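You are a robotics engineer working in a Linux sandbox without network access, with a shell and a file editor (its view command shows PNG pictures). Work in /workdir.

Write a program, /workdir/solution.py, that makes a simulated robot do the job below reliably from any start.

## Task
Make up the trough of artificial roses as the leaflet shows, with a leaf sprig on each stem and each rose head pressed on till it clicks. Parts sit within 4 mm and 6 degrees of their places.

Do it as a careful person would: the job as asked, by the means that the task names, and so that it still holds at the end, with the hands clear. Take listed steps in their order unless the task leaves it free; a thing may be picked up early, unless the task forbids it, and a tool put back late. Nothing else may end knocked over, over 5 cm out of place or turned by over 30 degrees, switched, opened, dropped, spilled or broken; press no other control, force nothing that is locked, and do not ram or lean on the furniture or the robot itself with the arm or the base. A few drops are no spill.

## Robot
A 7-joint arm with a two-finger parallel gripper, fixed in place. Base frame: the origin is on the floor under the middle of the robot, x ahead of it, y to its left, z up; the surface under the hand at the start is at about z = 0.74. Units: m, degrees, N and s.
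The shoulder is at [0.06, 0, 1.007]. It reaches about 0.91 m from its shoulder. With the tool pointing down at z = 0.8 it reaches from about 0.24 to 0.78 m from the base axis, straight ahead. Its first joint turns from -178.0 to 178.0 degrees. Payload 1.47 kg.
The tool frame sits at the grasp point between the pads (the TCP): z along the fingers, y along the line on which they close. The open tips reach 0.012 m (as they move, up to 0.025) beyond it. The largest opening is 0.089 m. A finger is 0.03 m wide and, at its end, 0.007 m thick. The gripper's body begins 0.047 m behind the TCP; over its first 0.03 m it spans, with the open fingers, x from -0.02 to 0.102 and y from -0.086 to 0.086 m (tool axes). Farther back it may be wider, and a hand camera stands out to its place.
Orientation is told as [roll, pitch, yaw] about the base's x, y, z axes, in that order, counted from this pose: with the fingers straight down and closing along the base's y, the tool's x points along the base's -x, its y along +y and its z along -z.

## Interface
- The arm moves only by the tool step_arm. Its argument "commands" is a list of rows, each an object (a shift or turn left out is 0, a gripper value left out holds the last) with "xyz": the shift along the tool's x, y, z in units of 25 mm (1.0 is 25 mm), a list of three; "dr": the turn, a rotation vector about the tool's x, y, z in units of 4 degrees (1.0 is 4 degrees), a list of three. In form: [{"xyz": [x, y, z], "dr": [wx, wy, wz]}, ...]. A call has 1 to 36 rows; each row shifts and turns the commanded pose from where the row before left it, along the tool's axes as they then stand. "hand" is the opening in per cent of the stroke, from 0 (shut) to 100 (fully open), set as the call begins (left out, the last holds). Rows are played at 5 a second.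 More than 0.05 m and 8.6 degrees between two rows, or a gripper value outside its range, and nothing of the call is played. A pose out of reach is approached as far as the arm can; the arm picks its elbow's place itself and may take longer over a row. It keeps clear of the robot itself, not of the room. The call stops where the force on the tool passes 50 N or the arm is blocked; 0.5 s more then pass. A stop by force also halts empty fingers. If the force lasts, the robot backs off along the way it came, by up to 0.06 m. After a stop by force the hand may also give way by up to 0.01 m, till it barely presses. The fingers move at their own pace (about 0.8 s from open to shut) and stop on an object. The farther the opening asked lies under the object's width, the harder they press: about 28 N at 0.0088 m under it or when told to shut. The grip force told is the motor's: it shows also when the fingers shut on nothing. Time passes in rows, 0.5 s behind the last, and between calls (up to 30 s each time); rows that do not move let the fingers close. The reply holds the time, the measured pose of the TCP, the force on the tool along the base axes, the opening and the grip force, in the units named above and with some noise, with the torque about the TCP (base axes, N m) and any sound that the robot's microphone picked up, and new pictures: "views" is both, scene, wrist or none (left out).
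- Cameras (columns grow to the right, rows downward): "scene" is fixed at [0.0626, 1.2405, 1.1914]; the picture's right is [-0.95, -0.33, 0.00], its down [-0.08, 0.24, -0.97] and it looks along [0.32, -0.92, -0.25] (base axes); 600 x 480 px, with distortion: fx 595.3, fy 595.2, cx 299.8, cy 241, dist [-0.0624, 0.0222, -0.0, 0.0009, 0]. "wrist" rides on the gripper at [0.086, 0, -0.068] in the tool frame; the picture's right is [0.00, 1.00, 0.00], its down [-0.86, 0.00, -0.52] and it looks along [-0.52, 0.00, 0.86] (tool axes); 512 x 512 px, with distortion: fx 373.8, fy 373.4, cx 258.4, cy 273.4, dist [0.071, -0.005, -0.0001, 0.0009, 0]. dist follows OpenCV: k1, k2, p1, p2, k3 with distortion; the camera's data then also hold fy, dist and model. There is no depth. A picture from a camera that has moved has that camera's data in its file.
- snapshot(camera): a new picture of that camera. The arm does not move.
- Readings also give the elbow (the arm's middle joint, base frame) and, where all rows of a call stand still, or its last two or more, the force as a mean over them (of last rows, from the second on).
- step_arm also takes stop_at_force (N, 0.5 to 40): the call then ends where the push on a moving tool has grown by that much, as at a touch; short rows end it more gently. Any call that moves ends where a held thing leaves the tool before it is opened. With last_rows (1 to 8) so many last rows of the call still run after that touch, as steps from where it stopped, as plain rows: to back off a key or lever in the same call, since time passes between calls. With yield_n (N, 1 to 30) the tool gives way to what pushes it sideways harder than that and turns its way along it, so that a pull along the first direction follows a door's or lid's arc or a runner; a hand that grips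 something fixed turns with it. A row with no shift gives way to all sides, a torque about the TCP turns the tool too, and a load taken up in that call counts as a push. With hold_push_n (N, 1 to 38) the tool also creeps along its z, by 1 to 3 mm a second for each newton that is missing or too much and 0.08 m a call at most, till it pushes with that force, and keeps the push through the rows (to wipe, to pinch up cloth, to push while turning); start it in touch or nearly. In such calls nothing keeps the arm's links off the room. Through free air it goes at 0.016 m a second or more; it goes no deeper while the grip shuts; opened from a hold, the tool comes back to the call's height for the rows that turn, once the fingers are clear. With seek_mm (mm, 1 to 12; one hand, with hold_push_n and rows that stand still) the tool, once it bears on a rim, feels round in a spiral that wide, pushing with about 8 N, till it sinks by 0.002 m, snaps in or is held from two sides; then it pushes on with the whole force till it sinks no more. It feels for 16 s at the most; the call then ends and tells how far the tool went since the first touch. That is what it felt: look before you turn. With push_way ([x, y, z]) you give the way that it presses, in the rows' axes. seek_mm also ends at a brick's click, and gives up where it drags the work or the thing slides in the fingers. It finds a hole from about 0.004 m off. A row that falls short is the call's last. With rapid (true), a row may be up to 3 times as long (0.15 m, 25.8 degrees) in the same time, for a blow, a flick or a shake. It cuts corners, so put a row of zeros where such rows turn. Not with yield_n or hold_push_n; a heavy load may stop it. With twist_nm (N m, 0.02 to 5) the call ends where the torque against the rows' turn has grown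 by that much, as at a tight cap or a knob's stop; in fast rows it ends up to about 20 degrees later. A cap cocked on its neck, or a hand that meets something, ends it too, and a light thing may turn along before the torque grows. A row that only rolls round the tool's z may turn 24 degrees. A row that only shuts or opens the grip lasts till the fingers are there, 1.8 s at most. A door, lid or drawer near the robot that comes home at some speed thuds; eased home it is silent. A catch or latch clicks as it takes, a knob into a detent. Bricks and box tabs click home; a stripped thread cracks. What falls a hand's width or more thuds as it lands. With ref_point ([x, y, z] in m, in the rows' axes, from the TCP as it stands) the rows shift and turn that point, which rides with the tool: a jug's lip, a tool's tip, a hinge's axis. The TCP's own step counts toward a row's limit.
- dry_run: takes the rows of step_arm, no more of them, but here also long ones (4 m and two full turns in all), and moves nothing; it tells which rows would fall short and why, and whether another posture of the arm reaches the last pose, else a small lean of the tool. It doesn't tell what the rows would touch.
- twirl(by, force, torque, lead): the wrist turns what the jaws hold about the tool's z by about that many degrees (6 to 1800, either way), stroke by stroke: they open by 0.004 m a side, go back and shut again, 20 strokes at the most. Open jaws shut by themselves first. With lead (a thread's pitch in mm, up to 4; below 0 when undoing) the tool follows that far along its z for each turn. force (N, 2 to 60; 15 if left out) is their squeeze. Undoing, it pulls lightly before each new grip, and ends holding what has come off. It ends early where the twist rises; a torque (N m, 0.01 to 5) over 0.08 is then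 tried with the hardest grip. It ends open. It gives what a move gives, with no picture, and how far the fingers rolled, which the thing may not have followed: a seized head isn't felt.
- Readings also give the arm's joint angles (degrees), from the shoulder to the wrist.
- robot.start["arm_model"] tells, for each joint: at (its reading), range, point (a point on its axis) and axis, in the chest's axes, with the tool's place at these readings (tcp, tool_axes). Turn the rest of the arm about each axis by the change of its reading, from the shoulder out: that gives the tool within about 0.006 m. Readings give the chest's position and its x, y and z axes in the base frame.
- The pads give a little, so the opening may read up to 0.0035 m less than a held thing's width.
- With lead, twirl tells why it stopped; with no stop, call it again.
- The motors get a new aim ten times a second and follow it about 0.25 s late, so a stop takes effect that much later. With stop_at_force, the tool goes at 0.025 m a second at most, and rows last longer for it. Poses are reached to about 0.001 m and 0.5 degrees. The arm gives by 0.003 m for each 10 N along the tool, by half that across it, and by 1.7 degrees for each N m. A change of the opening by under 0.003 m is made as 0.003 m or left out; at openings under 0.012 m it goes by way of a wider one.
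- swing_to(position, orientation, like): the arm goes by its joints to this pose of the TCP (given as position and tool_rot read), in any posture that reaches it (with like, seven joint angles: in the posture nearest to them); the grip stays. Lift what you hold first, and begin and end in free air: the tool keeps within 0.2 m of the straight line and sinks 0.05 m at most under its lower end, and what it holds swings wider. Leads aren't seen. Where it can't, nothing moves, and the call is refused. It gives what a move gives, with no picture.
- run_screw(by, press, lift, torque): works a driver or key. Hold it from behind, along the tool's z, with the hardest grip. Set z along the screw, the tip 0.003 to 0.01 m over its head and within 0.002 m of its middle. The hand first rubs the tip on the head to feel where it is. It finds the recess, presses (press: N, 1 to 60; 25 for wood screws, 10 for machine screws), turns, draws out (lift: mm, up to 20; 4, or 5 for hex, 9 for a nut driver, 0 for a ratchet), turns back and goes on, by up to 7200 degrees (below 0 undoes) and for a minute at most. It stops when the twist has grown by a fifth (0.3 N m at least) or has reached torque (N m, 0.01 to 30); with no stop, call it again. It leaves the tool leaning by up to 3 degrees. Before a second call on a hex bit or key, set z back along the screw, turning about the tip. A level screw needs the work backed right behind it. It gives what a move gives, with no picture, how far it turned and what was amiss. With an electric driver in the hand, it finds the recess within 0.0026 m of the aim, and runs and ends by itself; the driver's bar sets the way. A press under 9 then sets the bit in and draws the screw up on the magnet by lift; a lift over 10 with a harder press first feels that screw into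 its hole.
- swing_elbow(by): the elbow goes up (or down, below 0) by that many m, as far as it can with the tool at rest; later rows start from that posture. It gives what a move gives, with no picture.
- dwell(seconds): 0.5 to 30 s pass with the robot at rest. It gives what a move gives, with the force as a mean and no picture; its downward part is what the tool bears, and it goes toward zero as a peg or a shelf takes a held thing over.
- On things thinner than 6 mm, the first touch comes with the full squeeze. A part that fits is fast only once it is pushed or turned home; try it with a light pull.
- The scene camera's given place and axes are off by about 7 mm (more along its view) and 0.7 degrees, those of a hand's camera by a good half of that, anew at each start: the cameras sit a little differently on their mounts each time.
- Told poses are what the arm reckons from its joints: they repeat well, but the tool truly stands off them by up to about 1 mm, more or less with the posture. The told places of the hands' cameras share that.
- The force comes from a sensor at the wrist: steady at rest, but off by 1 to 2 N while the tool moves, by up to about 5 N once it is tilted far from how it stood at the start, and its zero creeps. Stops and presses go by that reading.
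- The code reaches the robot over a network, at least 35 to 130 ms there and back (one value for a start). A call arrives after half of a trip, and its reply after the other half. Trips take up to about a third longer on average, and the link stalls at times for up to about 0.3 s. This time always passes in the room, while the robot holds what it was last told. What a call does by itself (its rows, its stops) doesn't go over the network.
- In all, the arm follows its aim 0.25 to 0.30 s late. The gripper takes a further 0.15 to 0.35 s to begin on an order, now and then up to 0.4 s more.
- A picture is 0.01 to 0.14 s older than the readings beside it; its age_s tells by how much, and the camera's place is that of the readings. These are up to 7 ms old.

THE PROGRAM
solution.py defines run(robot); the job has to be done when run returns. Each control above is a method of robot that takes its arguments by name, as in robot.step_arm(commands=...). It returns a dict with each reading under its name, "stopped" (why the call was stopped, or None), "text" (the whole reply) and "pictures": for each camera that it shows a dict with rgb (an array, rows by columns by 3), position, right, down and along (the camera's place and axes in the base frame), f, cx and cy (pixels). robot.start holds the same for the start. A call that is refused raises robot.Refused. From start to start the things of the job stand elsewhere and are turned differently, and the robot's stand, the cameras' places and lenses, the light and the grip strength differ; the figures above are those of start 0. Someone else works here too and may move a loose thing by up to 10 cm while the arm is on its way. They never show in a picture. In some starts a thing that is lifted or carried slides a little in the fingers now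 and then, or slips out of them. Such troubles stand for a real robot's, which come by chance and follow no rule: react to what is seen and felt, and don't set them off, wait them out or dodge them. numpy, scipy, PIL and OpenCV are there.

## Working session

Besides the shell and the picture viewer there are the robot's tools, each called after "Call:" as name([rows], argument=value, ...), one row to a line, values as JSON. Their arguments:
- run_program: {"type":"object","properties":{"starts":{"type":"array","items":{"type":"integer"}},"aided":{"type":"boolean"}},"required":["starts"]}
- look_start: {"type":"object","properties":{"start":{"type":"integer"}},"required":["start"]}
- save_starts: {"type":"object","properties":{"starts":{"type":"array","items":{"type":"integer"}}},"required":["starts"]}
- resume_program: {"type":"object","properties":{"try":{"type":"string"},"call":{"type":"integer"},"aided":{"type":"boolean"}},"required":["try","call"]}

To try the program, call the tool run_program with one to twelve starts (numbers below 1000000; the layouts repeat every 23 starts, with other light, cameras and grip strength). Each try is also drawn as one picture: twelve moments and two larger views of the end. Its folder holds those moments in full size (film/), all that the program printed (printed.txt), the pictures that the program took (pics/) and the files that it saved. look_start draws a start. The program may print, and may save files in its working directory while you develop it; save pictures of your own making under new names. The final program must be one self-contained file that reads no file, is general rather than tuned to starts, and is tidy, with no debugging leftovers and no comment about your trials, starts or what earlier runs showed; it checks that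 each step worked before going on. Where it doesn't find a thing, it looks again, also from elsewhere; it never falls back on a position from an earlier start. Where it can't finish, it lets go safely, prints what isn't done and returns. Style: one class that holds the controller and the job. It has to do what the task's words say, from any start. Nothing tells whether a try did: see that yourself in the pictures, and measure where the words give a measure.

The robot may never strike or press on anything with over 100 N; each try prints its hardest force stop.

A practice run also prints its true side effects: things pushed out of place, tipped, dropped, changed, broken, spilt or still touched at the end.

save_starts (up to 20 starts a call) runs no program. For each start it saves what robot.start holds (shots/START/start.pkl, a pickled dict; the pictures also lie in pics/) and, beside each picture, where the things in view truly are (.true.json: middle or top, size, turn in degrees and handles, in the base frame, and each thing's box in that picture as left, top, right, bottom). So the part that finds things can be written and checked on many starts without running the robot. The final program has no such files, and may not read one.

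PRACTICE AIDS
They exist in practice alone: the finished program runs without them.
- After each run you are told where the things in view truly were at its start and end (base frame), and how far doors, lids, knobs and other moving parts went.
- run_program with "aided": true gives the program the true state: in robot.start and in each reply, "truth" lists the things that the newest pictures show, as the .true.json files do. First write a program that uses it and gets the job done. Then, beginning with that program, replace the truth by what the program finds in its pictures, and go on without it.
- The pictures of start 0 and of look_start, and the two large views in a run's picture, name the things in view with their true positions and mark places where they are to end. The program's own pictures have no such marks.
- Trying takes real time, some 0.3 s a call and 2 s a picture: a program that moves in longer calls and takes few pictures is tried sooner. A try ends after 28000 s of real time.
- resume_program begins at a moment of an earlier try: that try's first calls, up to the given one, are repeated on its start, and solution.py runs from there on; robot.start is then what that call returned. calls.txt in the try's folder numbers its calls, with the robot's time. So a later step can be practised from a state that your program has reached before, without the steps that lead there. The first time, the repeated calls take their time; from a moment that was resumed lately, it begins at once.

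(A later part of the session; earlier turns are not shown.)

```bash
cd /workdir/dev; cat src/65* src/68* src/70* 
```

```text
    # ---------------------------------------------------------------- finding the loose parts

    def bars(self, views, points, lengths, inside, outside):
        """Frames, best first and with x along them, between pairs of the points where this green pattern shows."""
        if not len(points):
            return []
        apart = np.triu(spatial.distance.cdist(points, points))
        pairs = np.argwhere((apart > lengths[0]) & (apart < lengths[1]))
        crowd = spatial.cKDTree(points)
        for share in (0.5, 0.25, 0.75):
            pairs = pairs[crowd.query(points[pairs[:, 0]] * share + points[pairs[:, 1]] * (1 - share))[0] < 0.009]
        if not len(pairs):
            return []
        odds = 1 / np.bincount(pairs.ravel())[pairs].sum(1)
        starts, ends = points[pairs[np.argsort(self.random.random(len(pairs)) / odds)[:12000]].T]
        x = unit(ends - starts)
        y = unit(np.cross(UP + [1e-3, 0, 0], x))
        centres = (starts + ends) / 2
        pattern = np.vstack([inside, outside])
        spots = centres[:, None] + pattern[:, :1] * x[:, None] + pattern[:, 1:] * y[:, None]
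        green = self.share(views, "plant", spots.reshape(-1, 3)).reshape(spots.shape[:2])
        score = green[:, :len(inside)].mean(1) - green[:, len(inside):].mean(1)
        return [pose(np.column_stack([x[k], y[k], np.cross(x[k], y[k])]), centres[k]) for k in np.argsort(-score) if score[k] > 0.45]

    def best_of(self, guesses, views, favour=0.2):
        """The guess that the views bear out best once it is fitted to them, with some favour for the first."""
        for guess in guesses:
            spread = (0.01, 0.01, 0.01, 0.2, 0.2, 0.2)
            if guess.kind == "stem" and guess.floor > TABLE:
                spread = (0.01, 0.01, 0.0003, 0.05, 0.05, 0.01)
            elif guess.kind == "head" and abs(guess.frame[2, 2]) > 0.9:
                spread = (0.01, 0.01, 0.01, 0.02, 0.02, 0.01)
            guess.borne = self.fit(guess, views, spread)
        guesses[0].evidence += favour * abs(guesses[0].evidence)
        return max(guesses, key=lambda guess: guess.evidence)

    def stem_along(self, views, bar):
        way, guesses = bar[:3, 0] * np.sign(bar[2, 0] + 1e-9), []
        if way[2] > 0.95:
            foot, floor = (SOCKET_FLOOR, FOAM) if self.over_trough(bar[:3, 3]) else (STAND_FLOOR, STAND_TOP)
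            for variant in STEM_LENGTHS:
                guesses.append(new_part("stem", variant, pose(axes(way), bar[:3, 3] + way * (foot - bar[2, 3]) / way[2]), floor))
        else:
            line = bar[:3, 3] + np.arange(-100, 101)[:, None] * 0.002 * way
            labels = ndimage.label(ndimage.uniform_filter1d(self.share(views, "plant", line), 7) > 0.3)[0]
            centre = line[labels == labels[100]].mean(0)
            guesses = [new_part("stem", variant, pose(axes(z), centre - z * length / 2))
                       for variant, length in STEM_LENGTHS.items() for z in (way, -way)]
        return self.best_of(guesses, views, 0)

    def sprig_along(self, views, bar):
        guesses = [new_part("sprig", "leaf", bar @ pose(turn([1, 0, 0], roll)) @ pose(at=-0.009 * UP)) for roll in (0, 180, 70, -70)]
        return self.best_of(guesses, views)

    def head_about(self, views, centre):
        coloured = self.share(views, "petal", centre + lathe((0.012, 0))).mean() > 0.35
        at = lambda z, by=0.0: new_part("head", "pink" if coloured else "white", pose(axes(z), centre + by - 0.031 * z))
        if not self.colour_of(at(UP), views):
            return None
        ways = np.array([-UP] + [turn(level(a), LYING) @ UP for a in range(0, 360, 15)])
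        calyx = sum(self.share(views, "plant", centre - depth * ways) for depth in (0.018, 0.024)) / 2
        ways = [UP] + [ways[k] for k in {0, calyx.argmax()} if calyx[k] > 0.25]
        shifts = [np.zeros(3)] + [0.008 * level(a) for a in range(0, 360, 60) if not coloured]
        head = self.best_of([self.best_of([at(z, by) for by in shifts], views, 0) for z in ways], views)
        colour = self.colour_of(head, views)
        return new_part("head", colour, head.frame, borne=head.borne) if colour else None

    def colour_of(self, head, views):
        """White, pink or purple by the petals' mean colour; None if it is no rose's colour."""
        spots = apply(head.frame, lathe((0.005, 0.036), (0.01, 0.034), (0.013, 0.03), (0.017, 0.036)))
        total = np.full(3, 1e-3)
        for view in views:
            colour, seen = self.sample(view, view.colour, spots)
            total += (seen * self.sample(view, getattr(view, head.pieces[-1][0]), spots)[0]) @ colour
        red, green, blue = np.log(total)
        if head.variant != "white":
            return "purple" if blue - green > 0.62 else "pink"
        return "white" if -0.03 < red - green < 0.09 and -0.18 < blue - green < 0.01 else None

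    def bumps(self, cloud, cell=0.004):
        """The middles of the round humps that are about as big as a head."""
        index = np.round((cloud[:, :2] - cloud[:, :2].min(0)) / cell).astype(int)
        heights = np.full(index.max(0) + 1, TABLE)
        np.maximum.at(heights, tuple(index.T), cloud[:, 2])
        r = np.hypot(*np.mgrid[-9:10, -9:10]) * cell
        top = ndimage.percentile_filter(heights, 40, footprint=r < 0.017)
        rise = top - ndimage.percentile_filter(heights, 75, footprint=(r > 0.029) & (r < 0.037))
        rise = cv2.GaussianBlur(np.clip(rise, 0, 0.03), (0, 0), 2)
        peaks = np.argwhere((rise > 0.005) & (rise == ndimage.maximum_filter(rise, 9)))
        return np.c_[cloud[:, :2].min(0) + peaks * cell, top[tuple(peaks.T)] - 0.009]

    @staticmethod
    def lumps(points):
        """The middles of the places where these points crowd."""
        found = []
        while len(points) > 60:
            crowd = spatial.cKDTree(points).query_ball_point(points, 0.022, return_length=True)
            apart = np.linalg.norm((points - points[crowd.argmax()]) * [1, 1, 0.6], axis=1)
            if crowd.max() < 60:
                break
            found.append(points[apart < 0.022].mean(0))
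            points = points[apart > 0.03]
        return found

    def find_parts(self, views, cloud, known):
        """The known loose parts and all others that show in these views."""
        parts = list(known)

        def taken(point, others):
            """Whether one of the others lies there, or right above or below."""
            balls = np.vstack([apply(other.frame, other.balls[:, :3]) for other in others] + [-9 * UP])
            return np.linalg.norm((balls - point) * [1, 1, 0.3], axis=1).min() < 0.011

        def gather(kind, seeds, examine, least):
            tried = []
            for seed in seeds:
                at = seed if kind == "head" else seed[:3, 3]
                others = self.placed + [part for part in parts if part.kind == kind]
                if not taken(at, others) and all(np.linalg.norm(at - before) > 0.015 for before in tried):
                    tried.append(at)
                    part = examine([view for view in views if self.sample(view, view.grey, at)[1]], seed)
                    if part and part.borne > least and not taken(middle(part), others):
                        parts.append(part)
            alike = sorted((part for part in parts if part.kind == kind), key=lambda part: -part.borne)
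            wanted = len(LEAFLET[kind]) - sum(part.kind == kind for part in self.placed)
            parts[:] = [part for part in parts if part.kind != kind] + alike[:wanted]

        green, shares = self.carve(views, "plant")
        green = green[np.argsort(-shares)[:np.sum(shares > 0.6)]]
        green = green[np.unique(np.round(green / [0.006, 0.006, 0.012]), axis=0, return_index=True)[1]]
        rod = np.c_[np.linspace(-0.036, 0.036, 9), np.zeros(9)]
        rails = np.vstack([rod[::2] + [0, 0.008], rod[::2] - [0, 0.008]])
        gather("stem", self.bars(views, green, (0.06, 0.09), rod, rails), self.stem_along, 0.58)
        mirrored = lambda *spots: np.vstack([np.array(spots) * sides for sides in ([1, 1], [1, -1], [-1, 1], [-1, -1])])
        leaves = mirrored((0.003, 0.003), (0.016, 0.006), (0.026, 0.006), (0.035, 0.001))
        around = mirrored((0.004, 0.014), (0.022, 0.018), (0.045, 0.008))
        gather("sprig", self.bars(views, green, (0.045, 0.075), leaves, around), self.sprig_along, 0.63)
        petals, shares = self.carve(views, "petal", 0.004)
        humps = self.bumps(cloud[~self.over_trough(cloud, 0.006) | (cloud[:, 2] > RIM + 0.01)])
        gather("head", [*humps, *self.lumps(petals[shares > 0.7])], self.head_about, 0.72)
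        return parts

    def map_out(self, views, known=()):
        """Finds the table's edge, the loose parts and all else that stands in the way."""
        cloud = self.surfaces(views)
        flat = np.unique(np.round(cloud[np.abs(cloud[:, 2] - TABLE) < 0.005, :2] / 0.004), axis=0) * 0.004
        crowd = spatial.cKDTree(flat).query_ball_point(flat, 0.02, return_length=True)
        self.table = spatial.ConvexHull(flat[crowd > 30]).equations
        cards, cloud = self.leaflets(cloud)
        self.loose = self.find_parts(views, cloud, known)
        cloud = cloud[(cloud[:, 2] > TABLE + 0.01) & ~self.over_trough(cloud, 0.008)]
        balls = np.vstack([self.balls_of(part) for part in self.loose + self.placed] + [[0, 0, -9, 0]])
        distance, nearest = spatial.cKDTree(balls[:, :3]).query(cloud)
        apart = (distance - balls[nearest, 3] > 0.014) | (self.share(views, "wood", cloud) > 0.6)
        cloud = cloud[apart]
        crowd = spatial.cKDTree(cloud).query_ball_point(cloud, 0.009, return_length=True)
        self.scenery, self.ground = np.vstack([cards, cloud[crowd > 4]]), TABLE
        self.watch()

    # ---------------------------------------------------------------- keeping clear

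    def hand_balls(self, width):
        """Balls (x, y, z, radius) that take up the hand's room at this opening."""
        y, z = self.knuckle(width)
        pad, tip = width / 2, z + 0.061
        corner = 0.035 - 0.091j + (y - 0.035 + (z + 0.091) * 1j) * (0.0435 + 0.018j) / (0.0355 + 0.042j)
        finger = [(x, pad + 0.0035, tip - back, 0.004) for x in (-0.011, -0.004, 0.004, 0.011) for back in (0.004, 0.012)]
        finger += [(x, pad + out, tip, 0.0) for x in (-0.015, 0.015) for out in (0.0, 0.007)]
        finger += [(x, pad + 0.007, tip - back, 0.009) for x in (-0.008, 0.008) for back in (0.024, 0.038)]
        finger += [(0, pad + 0.014, tip - 0.052, 0.016), (0, y, z, 0.015), (0, corner.real, corner.imag, 0.014),
                   (0, corner.real / 2 + 0.0175, corner.imag / 2 - 0.0455, 0.018), (0, 0.028, -0.068, 0.026),
                   (0, 0.016, -0.105, 0.042), (0, 0.01, -0.14, 0.044)]
        body = [(0, 0, -0.068, 0.026), (0.089, 0, -0.074, 0.028), (0.062, 0, -0.098, 0.018), (-0.052, 0, -0.105, 0.03),
                (0, 0, -0.18, 0.054), (0, 0, -0.22, 0.054), (0, 0, -0.26, 0.056)]
        return np.vstack([finger, np.array(finger) * [1, -1, 1, 1], body])

    @staticmethod
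    def balls_of(part):
        return np.c_[apply(part.frame, part.balls[:, :3]), part.balls[:, 3]]

    def watch(self, *apart):
        """Gathers what the arm has to keep clear of: everything known but these parts."""
        points = [self.scenery]
        if self.trough is not None:
            x, y = (np.linspace(-half, half, int(half / 0.0025)) for half in TROUGH_HALF)
            foam = np.array([(a, b, 0) for a in x for b in y])
            walls = foam[np.any(np.abs(foam[:, :2]) > TROUGH_HALF - 0.006, 1)]
            points += [apply(self.trough, foam)] + [apply(self.trough, walls + UP * (z - FOAM)) for z in np.arange(RIM, TABLE, -0.005)]
        globe = unit(np.random.default_rng(0).normal(size=(80, 3)))
        for part in self.loose + self.placed:
            if not any(part is other for other in apart):
                points += [ball[:3] + ball[3] * globe[:int(ball[3] * 4500)] for ball in self.balls_of(part)]
        self.obstacles = spatial.cKDTree(np.vstack(points))

    def clearance(self, q, width, held=None):
        """For each row of joint angles, the least gap between the arm, with what it holds, and all else."""
        joints, directions, tools = self.chain(q)
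        balls = self.hand_balls(width) if held is None else np.vstack([self.hand_balls(width), self.balls_of(held)])
        forearm = joints[:, None, 4] - directions[:, None, 4] * np.arange(5)[:, None] * 0.06
        centres = np.hstack([np.swapaxes(tools[:, :3, :3] @ balls[:, :3].T + tools[:, :3, 3:], 1, 2), forearm])
        radii = np.r_[balls[:, 3], np.full(5, 0.075)]
        gaps = centres[..., 2] - self.ground
        for group, reach in ((radii < 0.02, 0.04), (radii >= 0.02, 0.1)):
            gaps[:, group] = np.minimum(gaps[:, group], self.obstacles.query(centres[:, group], distance_upper_bound=reach)[0])
        from_column = np.linalg.norm((centres - self.shoulder)[:, :-3, :2], axis=2) - 0.085
        return np.minimum(np.min(gaps - radii, 1), np.min(from_column - radii[:-3], 1)).clip(max=0.02)

    def inland(self, points):
        """How far inside the table's edge these points lie."""
        return -np.max(points[..., :2] @ self.table[:, :2].T + self.table[:, 2], -1)

    def route(self, goal):
        """Joint angles that lead clear of everything to the goal; a held part stays low and over the table."""
        start, levers = self.q, np.array([0.7, 0.7, 0.3, 0.6, 0.3, 0.35, 0.12])
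        count = 260
        share = np.clip(self.random.uniform(-0.4, 1.4, (count, 1)) + self.random.normal(0, 0.25, (count, 1)) * (np.arange(7) > 3), 0, 1)
        seeds = start + share * (goal - start)
        tools = self.chain(seeds)[2]
        tools[:, :2, 3] += self.random.normal(0, 1, (count, 2)) * self.random.choice([0.005, 0.04, 0.1], (count, 1))
        tools[:, 2, 3] += self.random.uniform(0, 1, count) ** 1.5 * np.maximum(1.16 - tools[:, 2, 3], 0.06)
        vias, reached = self.solve(tools, seeds)
        nodes = np.vstack([start, goal, vias[reached]])
        room = self.clearance(nodes, self.width, self.held)
        useful = (room > 0.014) | (np.arange(len(nodes)) < 2)
        nodes, room = nodes[useful], room[useful]
        burden = np.ones(len(nodes))
        if self.held:
            centres = apply_all(self.chain(nodes)[2], middle(self.held))
            burden += 8 * (centres[:, 2] - TABLE) + 60 * np.maximum(0, 0.08 - self.inland(centres))
        lengths = np.linalg.norm(np.radians(nodes[:, None] - nodes) * levers, axis=2)
        costs = lengths * (burden[:, None] + burden) / 2 + 0.06
        clear = set()
        for _ in range(600):
            total, before = csgraph.dijkstra(costs, indices=0, return_predecessors=True)
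            if not np.isfinite(total[1]):
                break
            way = [1]
            while way[0]:
                way.insert(0, before[way[0]])
            for a, b in zip(way, way[1:]):
                if (a, b) not in clear:
                    run = np.linspace(0, lengths[a, b], int(lengths[a, b] / 0.01) + 3)
                    needed = np.minimum(np.minimum(room[a] + 0.1 * run, room[b] + 0.1 * run[::-1]) - 0.002, 0.012)
                    if np.any(self.clearance(np.linspace(nodes[a], nodes[b], len(run)), self.width, self.held) < needed):
                        costs[a, b] = costs[b, a] = 0
                        break
                    clear.add((a, b))
            else:
                return nodes[way]
        return None

    def travel(self, target, like=None):
        """Brings the tool to the target by a clear way."""
        goal, reached = self.solve(target, like)
        way = next((way for way in (self.route(goal[0]) for _ in range(3)) if way is not None), None) if reached[0] else None
        if way is None:
            raise RuntimeError("there is no clear way")
        for a, b in zip(way, way[1:]):
            tools = self.chain(np.linspace(a, b, 30))[2]
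            length, degrees = np.sum([gap(*pair) for pair in zip(tools, tools[1:])], 0)
            if self.held:
                count = int(max(length / 0.025, degrees / 7)) + 2
                self.go(list(self.chain(np.linspace(a, b, count)[1:])[2]))
            else:
                for q in np.linspace(a, b, int(max(length / 0.3, np.abs(b - a).max() / 100)) + 2)[1:]:
                    self.swing(q)

    def nearby(self, target, margin=0.006):
        """Whether the tool can go straight to the target."""
        q, reached = self.solve(between(self.aim, target, int(gap(self.aim, target)[0] / 0.012) + 1), self.q)
        margin = min(margin, self.clearance(self.q, self.width, self.held)[0] - 0.002)
        return reached.all() and self.clearance(q, self.width, self.held).min() > margin

    # ---------------------------------------------------------------- choosing grips

    def grips(self, part):
        """Ways to hold the part, best first: a cost and the tool's frame in the part's, to be turned about the part's axis."""
        tip = self.knuckle(WIDTHS[part.kind])[1] + 0.061
        heights = {"stem": [part.length - 0.018, part.length - 0.04], "sprig": [0.016, 0.0035], "head": [0.036, 0.032]}[part.kind]
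        spots = ((0, 0.016, 0.0), (0, 0.009, 0.5), (0.008, 0.007, 1.0), (0, 0.0045, 2.0), (0.011, 0.004, 3.0), (0, 0.003, 4.0))
        found = []
        for rank, height in enumerate(heights):
            for tilt in (0, 10, 20, 30, 40, 50, 60, 75, 90, 105, 120, 130, 140, 150):
                for side in {1, -1 if tilt else 1}:
                    rot = turn([0, 1, 0], side * tilt) @ np.diag([1.0, -1, -1])
                    for across, back, cost in spots:
                        for x in {across, -across}:
                            frame = pose(rot, UP * height - rot @ [x, 0, tip - back])
                            corners = apply(frame, [(-0.015, 0, tip), (0.015, 0, tip)])[:, 2]
                            if part.kind == "stem":
                                fits = tilt <= 90 and (rank == 0 or tilt >= 50)
                            elif part.kind == "sprig":
                                fits = tilt <= 90 and corners.min() > 0.0098 if rank == 0 else tilt >= 90 and corners.max() < 0.009
                            else:
                                fits = back > 0.005
                            if fits:
                                found.append((tilt / 15 + cost + rank + 0.3 * (side < 0), frame))
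        return sorted(found, key=lambda entry: entry[0])

    def judge(self, tools, shifts, width):
        """The cost (inf where it can't be done) and joint angles of each tool frame, passed through with these shifts."""
        q, reached = self.solve(tools)
        cost, room = np.full(len(tools), np.inf), np.full(len(tools), 0.02)
        alive = np.flatnonzero(reached & (np.abs(q[:, 6]) < 163) & (q[:, 5] > -75) & (q[:, 3] < 162))
        for shift in [np.zeros(3), *shifts]:
            moved = tools.copy()
            moved[:, :3, 3] += shift
            if len(alive):
                there, reached = self.solve(moved[alive], q[alive])
                room[alive] = np.minimum(room[alive], self.clearance(there, width))
                alive = alive[reached & (room[alive] > 0.0004) & (np.abs(there - q[alive]).max(1) < 60)]
        strain = np.maximum(0, 42 - q[:, 3]) / 8 + np.maximum(0, 20 - np.abs(q[:, 5])) / 15 + np.abs(q[:, 6] / 150) ** 3
        cost[alive] = (strain + 6 * np.maximum(0, 1 - room / 0.008) ** 2)[alive]
        return cost, q

    @staticmethod
    def lift_of(part):
        """The shift that takes a loose part off what it rests on."""
        return (part.frame[:3, 2] if part.frame[2, 2] > 0.8 else UP) * (0.04 if part.socket is None else 0.0)

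    def pick_costs(self, part, grips):
        self.watch(part, self.part_at("stem", part.socket))
        tools = part.frame @ grips
        back, lift = -STANDOFF * tools[:, :3, 2], self.lift_of(part)
        return self.judge(tools, [back / 3, back * 2 / 3, back, lift / 2, lift], OPENINGS[part.kind])

    def place_costs(self, part, grip, goal):
        tools = goal.frames @ grip
        back, rise = -STANDOFF * tools[:, :3, 2], UP * goal.rise
        cost, q = self.judge(tools, [rise / 2, rise, back / 2, back], OPENINGS[part.kind])
        return cost + goal.costs, q

    def plan(self, part, goal):
        """The best grip for taking the part from where it lies to the goal, or None."""
        spins = np.array([pose(turn(UP, a)) for a in range(0, 360, 15)])
        best = Bag(cost=np.inf)
        for cost, grip in self.grips(part):
            if cost >= best.cost:
                break
            picks, q = self.pick_costs(part, spins @ grip)
            if part.kind == "sprig":
                picks += 1.5 * np.abs(spins[:, 1, 0])
            self.watch(part, goal.stem)
            for k in np.argsort(picks)[:None if part.kind == "sprig" else 1]:
                if cost + picks[k] < best.cost:
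                    turned = spins[k] @ grip if part.kind == "sprig" else grip
                    total = cost + picks[k] + self.place_costs(part, turned, goal)[0].min()
                    if total < best.cost:
                        best = Bag(cost=total, part=part, goal=goal, grip=spins[k] @ grip, q=q[k])
        return best if np.isfinite(best.cost) else None
```

```bash
cd /workdir/dev; cat src/75*; sed -n 1,200p src/80*
```

```text
    # ---------------------------------------------------------------- looking about

    def look_from(self, targets):
        """Views from those of these tool frames that can be reached."""
        views = []
        for target in targets:
            distance, degrees = gap(self.aim, target)
            if degrees < 40 and self.nearby(target):
                if self.play(between(self.aim, target, int(max(distance / (0.025 if self.held else 0.04), degrees / 7)) + 1)):
                    continue
            else:
                q, reached = self.solve(target)
                if not reached[0] or self.clearance(q, self.width, self.held)[0] < 0.012:
                    continue
                self.travel(target)
            views.append(self.look())
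        return views

    def overhead(self, azimuth, radius):
        """The tool's frame that has the camera look straight down from there; close to the robot it is turned sideways."""
        eye = (self.shoulder + radius * level(azimuth)) * [1, 1, 0] + UP * 1.2
        return self.eye_pose(eye, eye - UP, level(azimuth + 90 * (radius < 0.47)))

    def look_at_trough(self):
        """Views of the trough from above."""
        self.watch()
        places = self.sockets_of(self.trough)[::2] - self.shoulder
        radii = np.clip(np.linalg.norm(places[:, :2], axis=1) + [[0.0], [-0.11]], [[0.44], [0.36]], [[0.74], [0.63]])
        stations = sorted(zip(radii.flat, [bearing(place) for place in places] * 2), reverse=True)
        return self.look_from([self.overhead(azimuth, radius) for radius, azimuth in stations])

    def follow_trough(self, views, calibrate=False):
        """Sets where the trough stands now, though it may have been moved."""
        found = self.find_trough(views)
        if found is not None:
            self.move_trough(found @ pose(turn(UP, 180 * (found[:3, 0] @ self.trough[:3, 0] < 0))))
        if not self.fit_trough(views, calibrate):
            raise RuntimeError("the trough is out of sight")

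    def seek_trough(self):
        """Looks for the trough, beginning where the room's camera shows green and pink things."""
        room = self.view_of(self.robot.snapshot(camera="scene")["pictures"]["scene"])
        spots = self.on_level(room, np.vstack([np.argwhere(room.plant + room.petal > 0.5)[:, ::-1], [0, 0]]), TABLE + 0.03) - self.shoulder
        spots = spots[np.linalg.norm(spots[:, :2], axis=1) < 0.9]
        first = bearing(np.median(spots, 0) if len(spots) else self.tool[:3, 3] - self.shoulder)
        views = []
        for aside in (0, 20, -20, -45, 45, 70, -70):
            views += self.look_from([self.overhead(first + aside, radius) for radius in (0.52, 0.62)])
            self.set_balance(views)
            self.trough = self.find_trough(views)
            if self.trough is not None:
                return views
        raise RuntimeError("the trough is nowhere to be seen")

    def survey(self):
        """Looks the whole work place over from above, from other places each time."""
        self.watch()
        self.grip(0.07)
        first = self.table is None
        extra = self.seek_trough() if first else []
        centre = bearing(self.trough[:3, 3] - self.shoulder)
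        asides, radii = SURVEYS[self.surveys % 2]
        self.surveys += 1
        views = self.look_from([self.overhead(centre + aside, radius)
                                for k, radius in enumerate(radii[::-1]) for aside in asides[::(-1) ** k]])
        if first:
            above = (self.shoulder + 0.52 * level(centre)) * [1, 1, 0] + UP * 1.08
            extra += self.look_from([pose(axes(-UP, level(centre + yaw)), above) for yaw in (-150, -90, -30, 30, 90, 150)])
            self.set_balance(views + extra)
        self.follow_trough(views + extra, calibrate=first)
        return views

    def look_around(self, point):
        """Views of the point from here and from three places close by, with the tool turned as it is."""
        home, views = self.aim, [self.look()]
        eye = views[0].frame
        distance = max(0.165, apply(inverse(eye), point)[2] + 0.015)
        for across, down in ((-0.045, -0.015), (0, -0.06), (0.045, -0.015)):
            for back, up in ((0, 0), (0, 0.03), (0.04, 0), (0.04, 0.05)):
                target = shifted(home, point - apply(eye, [across, down, distance + back]) + UP * up)
                if self.nearby(target):
                    self.line(target)
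                    views.append(self.look())
                    break
        return views

    def return_to(self, target):
        if self.nearby(target):
            self.line(target)
        else:
            self.travel(target, self.q)

    # ---------------------------------------------------------------- taking a part

    def choose(self, kind, socket):
        """The plan for the loose part that is easiest to bring to that socket, if need be by way of the table."""
        variant = LEAFLET[kind][socket]
        wanted = sum(other == variant and not self.part_at(kind, k) for k, other in enumerate(LEAFLET[kind]))
        parts = [part for part in self.loose if (part.kind, part.variant) == (kind, variant)]
        parts = sorted(parts, key=lambda part: -part.borne)[:wanted]
        if not parts:
            raise RuntimeError(f"no {variant} {kind} is in sight")
        plans = [plan for plan in (self.plan(part, self.goal_for(kind, socket)) for part in parts) if plan]
        if min([plan.cost for plan in plans] + [np.inf]) > 10:
            plans += [plan for plan in (self.plan(part, self.resting_places(part)) for part in parts) if plan]
        if not plans:
            raise RuntimeError(f"the {variant} {kind} can't be gripped where it lies")
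        return min(plans, key=lambda plan: plan.cost)

    def examine(self, part, views):
        """Sets the part's pose from close views. Returns False if it proves to be another part or to lie otherwise."""
        flip = pose(at=UP * part.length) @ pose(turn([1, 0, 0], 180))
        guesses = [moved(part, part.frame)]
        if part.kind == "stem" and part.socket is None:
            guesses += [new_part("stem", variant, part.frame, part.floor) for variant in STEM_LENGTHS if variant != part.variant]
        if part.kind != "head" and part.floor == TABLE:
            guesses += [moved(guess, guess.frame @ flip) for guess in guesses]
        best = self.best_of(guesses, views, 0.03)
        if best.borne < (0.6 if part.socket is None else 0.4):
            raise RuntimeError(f"the {part.name} is no longer where it was")
        if part.kind == "head" and part.socket is None:
            best = new_part("head", self.colour_of(best, views) or part.variant, best.frame, borne=best.borne)
        same = best.name == part.name and gap(best.frame, part.frame)[1] < 15
        vars(part).update(vars(best))
        return same

    def reach_for(self, plan):
        """Brings the open hand before the plan's part and looks closely. Returns whether the plan still stands."""
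        part = plan.part
        self.watch()
        self.grip(OPENINGS[part.kind])
        self.travel(drawn_back(part.frame @ plan.grip), plan.q)
        same = self.examine(part, self.look_around(apply(part.frame @ plan.grip, 0.02 * UP)))
        return same and np.isfinite(self.pick_costs(part, plan.grip[None])[0][0])

    def take(self, plan):
        """Goes in and shuts the fingers on the plan's part."""
        part, target = plan.part, plan.part.frame @ plan.grip
        self.watch()
        self.return_to(drawn_back(target))
        self.way_out = self.aim
        close = drawn_back(target, 0.012)
        if self.play(between(self.aim, close, 10) + between(close, target, 7), stop_at_force=5) and gap(self.tool, target)[0] > 0.0025:
            raise RuntimeError(f"something is in the fingers' way to the {part.name}")
        if part.socket is None:
            seen = moved(part, part.frame)
            borne = self.fit(seen, [self.look()], (0.002, 0.002, 0.001, 0.01, 0.01, 0.05))
            if borne < 0.4 or np.linalg.norm(middle(seen) - middle(part)) > 0.004:
                raise RuntimeError(f"the {part.name} has moved away from the fingers")
        self.grip(0)
        if abs(self.width - WIDTHS[part.kind]) > 0.002 + 0.06 * WIDTHS[part.kind]:
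            raise RuntimeError(f"the fingers did not close on the {part.name}")
        own = inverse(self.tool) @ part.frame
        height = inverse(own)[2, 3]
        squared = axes(own[:3, 2] * [1, 0, 1], own[:3, 0] if part.kind == "sprig" else np.cross(own[:3, 2], [0, 1, 0]))
        frame = pose(squared, apply(own, height * UP) * [1, 0, 1] - squared[:, 2] * height)
        self.held = moved(part, frame, floor=-1.0, socket=None, gripped=frame, first_seen=None, last_seen=frame, misses=0)
        self.loose, self.placed = ([other for other in parts if other is not part] for parts in (self.loose, self.placed))
        if part.kind == "head":
            self.feel_held([self.look()])

    def feel_held(self, views):
        """Sets where the held part sits between the fingers, from the pictures.

        No head's petals match the model closely, so for a head only the change since the grip counts.
        """
        held = self.held
        anchor = held.last_seen if held.kind == "sprig" else held.gripped
        pivot = pose(axes(anchor[:3, 2], np.cross([0, 1, 0], anchor[:3, 2])), apply(anchor, UP * apply(inverse(anchor), 0.012 * UP)[2]))
        spread, freedom, slides = SLIDES[held.kind]
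        guesses = []
        for slide in (0, *slides):
            there = nudged(pivot, np.eye(6)[freedom] * slide)
            guess = moved(held, there @ inverse(pivot) @ anchor)
            guess.borne = self.fit(guess, [view.in_hand for view in views], spread, there, (0.006, 0.004, 0.003, 0.002, 0.0012, 0.0012))
            guesses.append(guess)
        guesses[0].evidence += 4 * len(views)
        best = max(guesses, key=lambda guess: guess.evidence)
        if best.borne > 0.35:
            held.first_seen = best.frame if held.first_seen is None else held.first_seen
            held.frame = best.frame @ inverse(held.first_seen) @ anchor if held.kind == "head" else best.frame
            held.last_seen, held.borne = best.frame, best.borne

    def fetch(self, kind, socket):
        """Picks up a part for that socket; one that lies awkwardly is first set down another way."""
        plan = self.choose(kind, socket)
        if self.reach_for(plan):
            self.take(plan)
            self.line(shifted(self.aim, self.lift_of(plan.part)), 0.006)
            self.way_out = None
            self.feel_held([self.look()])
            if plan.goal.socket is None:
                self.set_down()

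    # ---------------------------------------------------------------- putting a part somewhere

    def part_at(self, kind, socket):
        return next((part for part in self.placed if (part.kind, part.socket) == (kind, socket)), None)

    def goal_for(self, kind, socket):
        """Where a part of this kind is to end at that socket: its frames, one for each turn that looks the same."""
        stem = self.part_at("stem", socket) if kind != "stem" else None
        if stem:
            seat = pose(axes(stem.frame[:3, 2], self.trough[:3, 1]), apply(stem.frame, UP * (stem.length - DEPTHS[kind])))
        else:
            seat = pose(self.trough[:3, :3], self.sockets_of(self.trough)[socket] - UP * DEPTHS[kind])
        frames = np.array([seat @ pose(turn(UP, a)) for a in range(0, 360, 180 if kind == "sprig" else 15)])
        return Bag(frames=frames, costs=0.0, rise=DEPTHS[kind] + HOVER, stem=stem, socket=socket)

    def resting_places(self, part):
        """A goal on free table where the part can be set down, to be taken up again by another grip."""
        self.watch(part)
        centre = bearing(self.trough[:3, 3] - self.shoulder)
        radii, asides = np.meshgrid(np.arange(0.36, 0.63, 0.02), np.arange(-46, 47, 2))
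        spots = np.array([(self.shoulder + r * level(centre + a)) * [1, 1, 0] for r, a in zip(radii.flat, asides.flat)])
        room = np.minimum(spatial.cKDTree(self.obstacles.data[:, :2]).query(spots[:, :2])[0], self.inland(spots) - 0.015)
        room -= {"stem": part.length / 2, "sprig": 0.043, "head": 0.03}[part.kind]
        worth = 60 * np.minimum(room, 0.05) - 5 * np.abs(radii.ravel() - 0.48)
        tilts = {"stem": (90,), "sprig": (0, 30, 50), "head": (0, LYING, 85, 100, 110)}[part.kind]
        points = np.vstack([points for _, points in part.pieces]) - UP * part.length / 2
        frames, costs = [], []
        for _ in range(4):
            k = np.argmax(np.where(room > 0.005, worth, -np.inf))
            for tilt in {side * tilt for tilt in tilts for side in (1, -1)} if room[k] > 0.005 else ():
                for yaw in range(0, 360, 30):
                    rot = turn(UP, yaw) @ turn([0, 1, 0], tilt)
                    frames.append(pose(rot, spots[k] + UP * (TABLE + 0.001 - np.min(points @ rot[2]))) @ pose(at=-UP * part.length / 2))
                    costs.append(6 + abs(tilt) / 20 - worth[k])
            room[np.linalg.norm(spots - spots[k], axis=1) < 0.07] = 0
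        if not frames:
            raise RuntimeError("there is no free place on the table")
        return Bag(frames=np.array(frames), costs=np.array(costs), rise=HOVER, stem=None, socket=None)

    def carry_to(self, goal):
        """Brings the held part over the goal. Returns the number of the goal's frame that suits the grip, or None."""
        self.watch(goal.stem)
        costs, q = self.place_costs(self.held, inverse(self.held.frame), goal)
        k = np.argmin(costs + np.abs(q[:, 6] - self.q[6]) / 200)
        if np.isinf(costs[k]):
            return None
        self.watch()
        self.travel(shifted(goal.frames[k], UP * goal.rise) @ inverse(self.held.frame), q[k])
        return k

    def let_go(self):
        """Opens the fingers and draws them back. Returns the part as it was left."""
        part, self.held = moved(self.held, self.tool @ self.held.frame, floor=TABLE), None
        self.way_out = drawn_back(self.aim)
        self.grip(OPENINGS[part.kind])
        self.line(self.way_out, 0.01)
        self.way_out = None
        return part

    def set_down(self):
        """Puts the held part on a free place of the table and finds it again."""
        goal = self.resting_places(self.held)
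        k = self.carry_to(goal)
        if k is None:
            raise RuntimeError(f"the {self.held.name} can't be set down")
        self.feel_held([self.look()])
        self.play(between(self.aim, goal.frames[k] @ inverse(self.held.frame), 14), stop_at_force=3)
        part = self.let_go()
        self.loose.append(part)
        self.watch()
        views = self.look_around(middle(part))
        found = self.head_about(views, middle(part)) if part.kind == "head" else self.best_of([part], views)
        if not found or found.borne < 0.7:
            raise RuntimeError(f"the {part.name} did not stay as it was set down")
        self.loose[-1] = found

    def refit_stem(self, stem, views):
        """Sets how the stem leans in its socket. Returns how well the views bear it out."""
        socket = self.sockets_of(self.trough)[stem.socket]
        stem.frame = pose(stem.frame[:3, :3], socket - stem.frame[:3, 2] * DEPTHS["stem"])
        spread = (0.0005, 0.0005, 0.0003, 0.015, 0.015, 0.001)
        return self.fit(stem, views, spread, pose(at=socket), (0.005, 0.003, 0.002, 0.0012, 0.0012))

    def held_from(self, seat):
        """Where the held part's foot is, in the seat's frame."""
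        return apply(inverse(seat) @ self.tool, self.held.frame[:3, 3])

    def slide_down(self, seat, height):
        """Lowers the held part from this height along the seat's axis till it bears. Returns how far above the seat it is then."""
        sinks = np.r_[np.arange(0.001, 0.0125, 0.001), np.arange(0.015, height - 0.004, 0.004)]
        sinks = np.r_[sinks[sinks < height - 0.0045], height + np.arange(-0.004, 0.0065, 0.001)]
        self.play([shifted(self.aim, -sink * seat[:3, 2]) for sink in sinks], stop_at_force=3)
        return self.held_from(seat)[2]

    def thread(self, seat):
        """Slides the held part into or onto its seat, or feels a little way round for the hole. Returns whether it went."""
        held, depth = self.held, DEPTHS[self.held.kind]
```

```bash
cd /workdir/dev; sed -n 201,420p src/80*; cat harness.py
```

```text
        over = lambda height, aside=0.0: shifted(seat, aside + seat[:3, 2] * (depth + height)) @ inverse(held.frame)
        self.watch()
        self.return_to(over(HOVER))
        self.way_out = self.aim
        sideways = self.aim[:3, 1]
        steps = sorted(((x, y) for x in range(-3, 4) for y in range(-2, 3)), key=lambda step: np.hypot(step[0], 1.4 * step[1]))
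        for x, y in [steps[0], *steps[1 + held.misses % 24:][:4]]:
            self.feel_held([self.look()])
            self.settle(over(0.006, 0.0018 * (x * np.cross(sideways, seat[:3, 2]) + y * sideways)))
            short = self.slide_down(seat, depth + 0.006)
            if short < min(0.6 * depth, 0.012):
                return True
            self.line(shifted(self.aim, seat[:3, 2] * (depth + 0.01 - short)), 0.006)
        held.misses += 4
        if held.misses % 24 == 0:
            raise RuntimeError(f"the {held.name} does not go on")
        return False

    def press(self, seat):
        """Pushes the held head on, keeping it over the stem as the arm gives. Returns whether it clicked."""
        self.clicked, before, touch = False, self.force, self.held_from(seat)
        for _ in range(20):
            off = self.held_from(seat) - touch
            if self.clicked or (self.force - before) @ seat[:3, 2] > 26 or off[2] < -0.012:
                break
            self.play([shifted(self.aim, seat[:3, :3] @ [-0.6 * off[0], -0.6 * off[1], -0.0013])])
        return self.clicked

    def drive_home(self, socket, seat):
        """Presses a head on, sets the part straight over its socket, lets go and looks how it sits."""
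        kind = self.held.kind
        if kind == "head" and socket not in self.fastened and self.press(seat):
            self.fastened.add(socket)
        if kind == "sprig":
            self.feel_held([self.look()])
        foot = apply(self.tool, self.held.frame[:3, 3]) + 0.0003 * UP
        if kind == "head":
            foot[:2] = self.sockets_of(self.trough)[socket, :2]
        straight = pose(axes(seat[:3, 2] if kind == "sprig" else UP, seat[:3, 0]), foot) @ inverse(self.held.frame)
        self.play(between(self.aim, straight, int(gap(self.aim, straight)[1] / 3) + 2))
        part = self.let_go()
        part.socket, part.floor = socket, FOAM
        self.placed.append(part)
        self.watch()
        if not self.confirm(part, self.look_around(apply(part.frame, UP * max(part.length - 0.03, 0.01)))):
            self.placed.pop()
            raise RuntimeError(f"the {part.name} is not to be seen at its place")

    def place(self, socket):
        """Fits the held part at that socket, or sets it down if this grip does not allow that."""
        kind = self.held.kind
        goal = self.goal_for(kind, socket)
        k = self.carry_to(goal)
        if k is None:
            self.set_down()
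            return
        views = self.look_around(apply(goal.frames[k], UP * DEPTHS[kind]))
        if not self.fit_trough(views) and not goal.stem:
            raise RuntimeError("the trough is no longer where it was")
        if goal.stem and self.refit_stem(goal.stem, views) < 0.35:
            raise RuntimeError("the stem is no longer where it was")
        self.feel_held(views[-2:])
        seat = self.goal_for(kind, socket).frames[k]
        if self.thread(seat):
            self.drive_home(socket, seat)

    # ---------------------------------------------------------------- checking and mending

    def confirm(self, part, views):
        """Sets a placed part's pose from the views, if they show it."""
        seen = moved(part, part.frame)
        seen.borne = self.fit(seen, views, (0.003, 0.003, 0.005, 0.03, 0.03, 0.15))
        if seen.borne > 0.4:
            part.frame, part.borne = seen.frame, seen.borne
        return seen.borne > 0.4

    def done(self, kind, socket):
        """Whether a part of this kind sits at that socket as the leaflet shows."""
        part = self.part_at(kind, socket)
        if part is None or kind == "head":
            return part is not None and socket in self.fastened
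        seat = self.goal_for(kind, socket).frames[0]
        turned = abs(wrap(bearing(part.frame[:3, 0]) - bearing(seat[:3, 0]), 180)) if kind == "sprig" else 0.0
        return abs(part.frame[2, 3] - seat[2, 3]) < 0.0045 and turned < (4.5 if self.part_at("head", socket) else 2.5)

    def find_seated(self, views, kind, socket):
        """Counts a part as placed that has dropped into this place of the trough."""
        seat = self.goal_for(kind, socket).frames[0]
        part = self.best_of([new_part(kind, LEAFLET[kind][socket], seat @ pose(turn(UP, a)), FOAM)
                             for a in range(0, 180, 15 if kind == "sprig" else 180)], views, 0)
        if part.borne > 0.75 and gap(part.frame, seat)[0] < 0.008:
            part.socket = socket
            self.placed.append(part)

    def mend(self, part):
        """Takes hold of a placed part once more and brings it home."""
        goal = self.goal_for(part.kind, part.socket)
        goal.rise = 0.0
        plan = self.plan(part, goal)
        if plan is None:
            raise RuntimeError(f"the {part.name} can't be gripped where it sits")
        if self.reach_for(plan) and not self.done(part.kind, part.socket):
            self.take(plan)
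            seat = min(goal.frames, key=lambda frame: gap(frame, self.tool @ self.held.frame)[1])
            self.slide_down(seat, max(self.held_from(seat)[2], 0.004))
            self.drive_home(part.socket, seat)

    def review(self):
        """Looks the trough over from above, which leaves the hand clear of it."""
        views = self.look_at_trough()
        for part in self.placed:
            if part.kind != "stem":
                self.confirm(part, views)

    # ---------------------------------------------------------------- the job

    def back_off(self):
        """After a setback: takes the hand out of whatever it was in."""
        way_out, self.way_out = self.way_out, None
        if way_out is not None:
            if not self.held:
                self.grip(max(self.width + 0.006, self.opening))
            self.play(between(self.aim, way_out, int(gap(self.aim, way_out)[0] / 0.008) + 2))

    def attempt(self, step, *arguments):
        """Takes a step of the job. Returns False after a setback, which calls for a new survey."""
        try:
            self.back_off()
            step(*arguments)
            return True
        except self.robot.Refused as refusal:
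            print(f"a move was refused: {refusal}")
            self.aim = self.tool
        except (RuntimeError, ValueError) as setback:
            print(f"setback: {setback}")
        self.stale = True
        return False

    def take_stock(self, kind, socket):
        """Finds all things anew; if parts are missing, it looks a second time, from other places."""
        needed = Counter((kind, variant) for kind in LEAFLET for variant in LEAFLET[kind])
        for again in (False, True):
            views = self.survey()
            if not self.part_at(kind, socket):
                self.find_seated(views, kind, socket)
            self.map_out(views, self.loose if again else ())
            if not needed - Counter((part.kind, part.variant) for part in self.loose + self.placed):
                break

    def advance(self, kind, socket):
        """Does whatever comes next for this place of the trough."""
        if self.stale:
            if self.held:
                self.follow_trough(self.look_at_trough())
            else:
                self.take_stock(kind, socket)
            self.stale = False
        elif self.held:
            self.place(socket)
        elif self.part_at(kind, socket):
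            self.mend(self.part_at(kind, socket))
        else:
            self.fetch(kind, socket)

    def put_away(self):
        """Lowers the held part till it bears on something, and lets go."""
        drop = apply(self.tool, self.balls_of(self.held)[:, :3])[:, 2].min() - TABLE
        self.play(between(self.aim, shifted(self.aim, -UP * drop), int(abs(drop) / 0.005) + 1), stop_at_force=3)
        self.let_go()
        self.stale = True

    def fill(self, kind, socket):
        """Gets a part of this kind to sit at that socket; gives up after several setbacks, with an empty hand."""
        setbacks = 0
        for _ in range(50):
            if self.done(kind, socket) or setbacks > 6:
                break
            setbacks += not self.attempt(self.advance, kind, socket)
        for step in (self.set_down, self.put_away):
            if self.held:
                self.attempt(step)

    def run(self):
        steps = [(kind, socket) for kind in LEAFLET for socket in (0, 4, 1, 3, 2)]
        self.attempt(self.line, shifted(self.aim, UP * max(0.0, 1.12 - self.aim[2, 3])))
        for _ in range(2):
            for kind, socket in steps:
                if kind == "stem" or self.part_at("stem" if kind == "sprig" else "sprig", socket):
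                    self.fill(kind, socket)
            if self.trough is not None and not self.attempt(self.review):
                self.attempt(self.review)
            if all(self.done(*step) for step in steps):
                print("the trough is made up")
                return
        for kind, socket in steps:
            if not self.done(kind, socket):
                print(f"not done: the {LEAFLET[kind][socket]} {kind} at socket {socket + 1}")


def run(robot):
    RoseTrough(robot).run()
"""dev only: logs what the job does against the truth (if aided) to log.txt"""
import time,pickle,traceback,numpy as np,cv2,rose
from rose import *
class Spy:
    def __init__(s,r): s._r=r; s.start=r.start; s.Refused=r.Refused; s.truth=[]; s.clock=0; s.n=0; s.last=None
    def __getattr__(s,k):
        f=getattr(s._r,k)
        def g(**kw):
            rep=f(**kw); s.n+=1; s.clock=rep.get('clock',s.clock)
            if rep.get('truth'): s.truth=rep['truth']
            if k!='snapshot': s.last=rep
            heard=[l for l in rep['text'].split('\n') if l.startswith('heard')]
            if rep.get('stopped') or heard: s.job.log('   ',k,(rep.get('stopped') or '')[:70],*heard,rep.get('wrist_force'))
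            return rep
        return g
def mm(x): return '['+' '.join('%.1f'%(1000*v) for v in x)+']'
class Job(RoseTrough):
    def __init__(s,r):
        s.f=open('log.txt','w'); spy=Spy(r); spy.job=s; s.nshot=0; super().__init__(spy)
    def log(s,*a): print(s.robot.n,'%.0fs'%s.robot.clock,*a,file=s.f,flush=True)
    def err(s,p,frame=None,rot=None):
        F=p.frame if frame is None else frame; c=apply(F,UP*p.length/2); C=[t for t in s.robot.truth if p.kind in t['name']]
        if not C: return ''
        t=min(C,key=lambda t:np.linalg.norm(c-t['centre'])); e=c-t['centre']; e=e if rot is None else e@rot
        return 'err%s tilt%.1f/%s'%(mm(e),angle(F[:3,2],UP),t['tilt'])+(' yaw%.1f'%wrap(bearing(F[:3,0])-t['yaw'],180) if p.kind=='sprig' else '')
    def shot(s,tag,part,views):
        from data import overlay
        ims=[overlay(s,v,part,size=256) for v in views]; cv2.imwrite('o%04d_%s_%s.jpg'%(s.robot.n,tag,part.kind),np.hstack(ims)[:,:,::-1])
    def dump(s,tag,views=None):
        d={k:v for k,v in vars(s).items() if k not in('robot','f','obstacles')}
        if views: d['views']=[Bag(rgb=v.rgb,told=v.told,frame=v.frame,lens=v.lens,dist=v.dist,free=v.free) for v in views]
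        d['truth']=s.robot.truth; pickle.dump(d,open('s%04d_%s.pkl'%(s.robot.n,tag),'wb'))
    def map_out(s,views,known=()):
        s.dump('map',views); super().map_out(views,known); s.log('MAP',len(views),'loose',len(s.loose),[ (p.name,middle(p).round(2).tolist(),round(p.borne,2),round(angle(p.frame[:3,2],UP))) for p in s.loose if p.borne<.75 or p.frame[2,2]<.8],'cam',mm(s.camera_error[:3,3]),'trough',mm(s.trough[:3,3]))
    def choose(s,kind,socket):
        t=time.time(); s.dump('choose'); p=super().choose(kind,socket); s.log('PLAN',p.part.name,'socket',p.goal.socket,middle(p.part).round(3),'cost %.1f theta %.0f'%(p.cost,angle(p.grip[:3,2],-UP)),'%.0fs'%(time.time()-t)); return p
    def examine(s,part,views):
        try: return super().examine(part,views)
        finally: s.log(' examine',len(views),part.name,'b%.2f'%part.borne,s.err(part)); s.shot('exam',part,views)
    def fit(s,part,views,spread,*a):
        f=part.frame; b=super().fit(part,views,spread,*a)
        if tuple(spread)[:3]==(.002,.002,.001): s.log(' atgrasp b%.2f'%b,mm(part.frame[:3,3]-f[:3,3]),s.err(part)); s.shot('grasp',part,views)
        return b
    def feel_held(s,views):
        f=s.held.frame; super().feel_held(views); h=s.held
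        s.log(' held b%.2f w%.1f'%(h.borne,s.width*1000),'shift',mm(h.frame[:3,3]-f[:3,3]),'%.1fdeg'%gap(f,h.frame)[1],s.err(h,s.tool@h.frame,s.tool[:3,:3])); s.shot('held',h,[v.in_hand for v in views])
    def colour_of(s,head,views):
        r=super().colour_of(head,views)
        if len(views)<=4 and head.variant!='white' and r:
            spots=apply(head.frame,lathe((0.005,0.036),(0.01,0.034),(0.013,0.03),(0.017,0.036))); t=np.full(3,1e-3)
            for v in views:
                c,seen=s.sample(v,v.colour,spots); t+=(seen*s.sample(v,v.petal,spots)[0])@c
            s.log(' TINT',r,'%.2f'%np.log(t[2]/t[1]))
        return r
    def refit_stem(s,stem,views):
        b=super().refit_stem(stem,views); s.log(' stem',len(views),'b%.2f'%b,s.err(stem)); s.shot('stem',stem,views); return b
    def slide_down(s,seat,depth):
        r=super().slide_down(seat,depth); s.log(' slide short %.1f'%(r*1000),'F',s.force); return r
    def press(s,seat):
        s.trace=[]; r=super().press(seat); s.log(' press',r,mm(s.held_from(seat)),'F',s.force,' '.join(s.trace)); s.trace=None; return r
    def play(s,*a,**k):
        r=super().play(*a,**k)
        if getattr(s,'trace',None) is not None: s.trace.append('%.1f/%.0f'%(s.tool[2,3]*1000%100,s.force[2]))
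        return r
    def confirm(s,part,views):
        r=super().confirm(part,views); s.shot('check',part,views)
        s.log('CHECK',r,part.name,part.socket,'b%.2f'%part.borne,'off',mm(apply(inverse(s.trough),middle(part))-[PITCH*(part.socket-2),0,s.goal_for(part.kind,part.socket).frames[0][2,3]+middle(part)[2]-part.frame[2,3]-s.trough[2,3]]),s.err(part),'yawoff %.1f'%wrap(bearing(part.frame[:3,0])-bearing(s.trough[:3,1]),180) if part.kind=='sprig' else ''); return r
    def mend(s,part):
        s.log('MEND',part.name,part.socket); super().mend(part)
    def set_down(s):
        s.log('SETDOWN',s.held.name); super().set_down()
    def review(s):
        s.log('REVIEW'); super().review()
def tb():
    t=traceback.format_exc()
    return '' if t.startswith('NoneType') else ' @'+'<'.join(f.name for f in traceback.extract_tb(__import__('sys').exc_info()[2])[::-1][:6])
def run(robot):
    j=Job(robot); rose.print=lambda *a:(j.log('PRINT',*a,tb()),print(*a))
    try: j.run()
    except Exception: j.log(traceback.format_exc()); print('CRASH')
    j.log('END')
```

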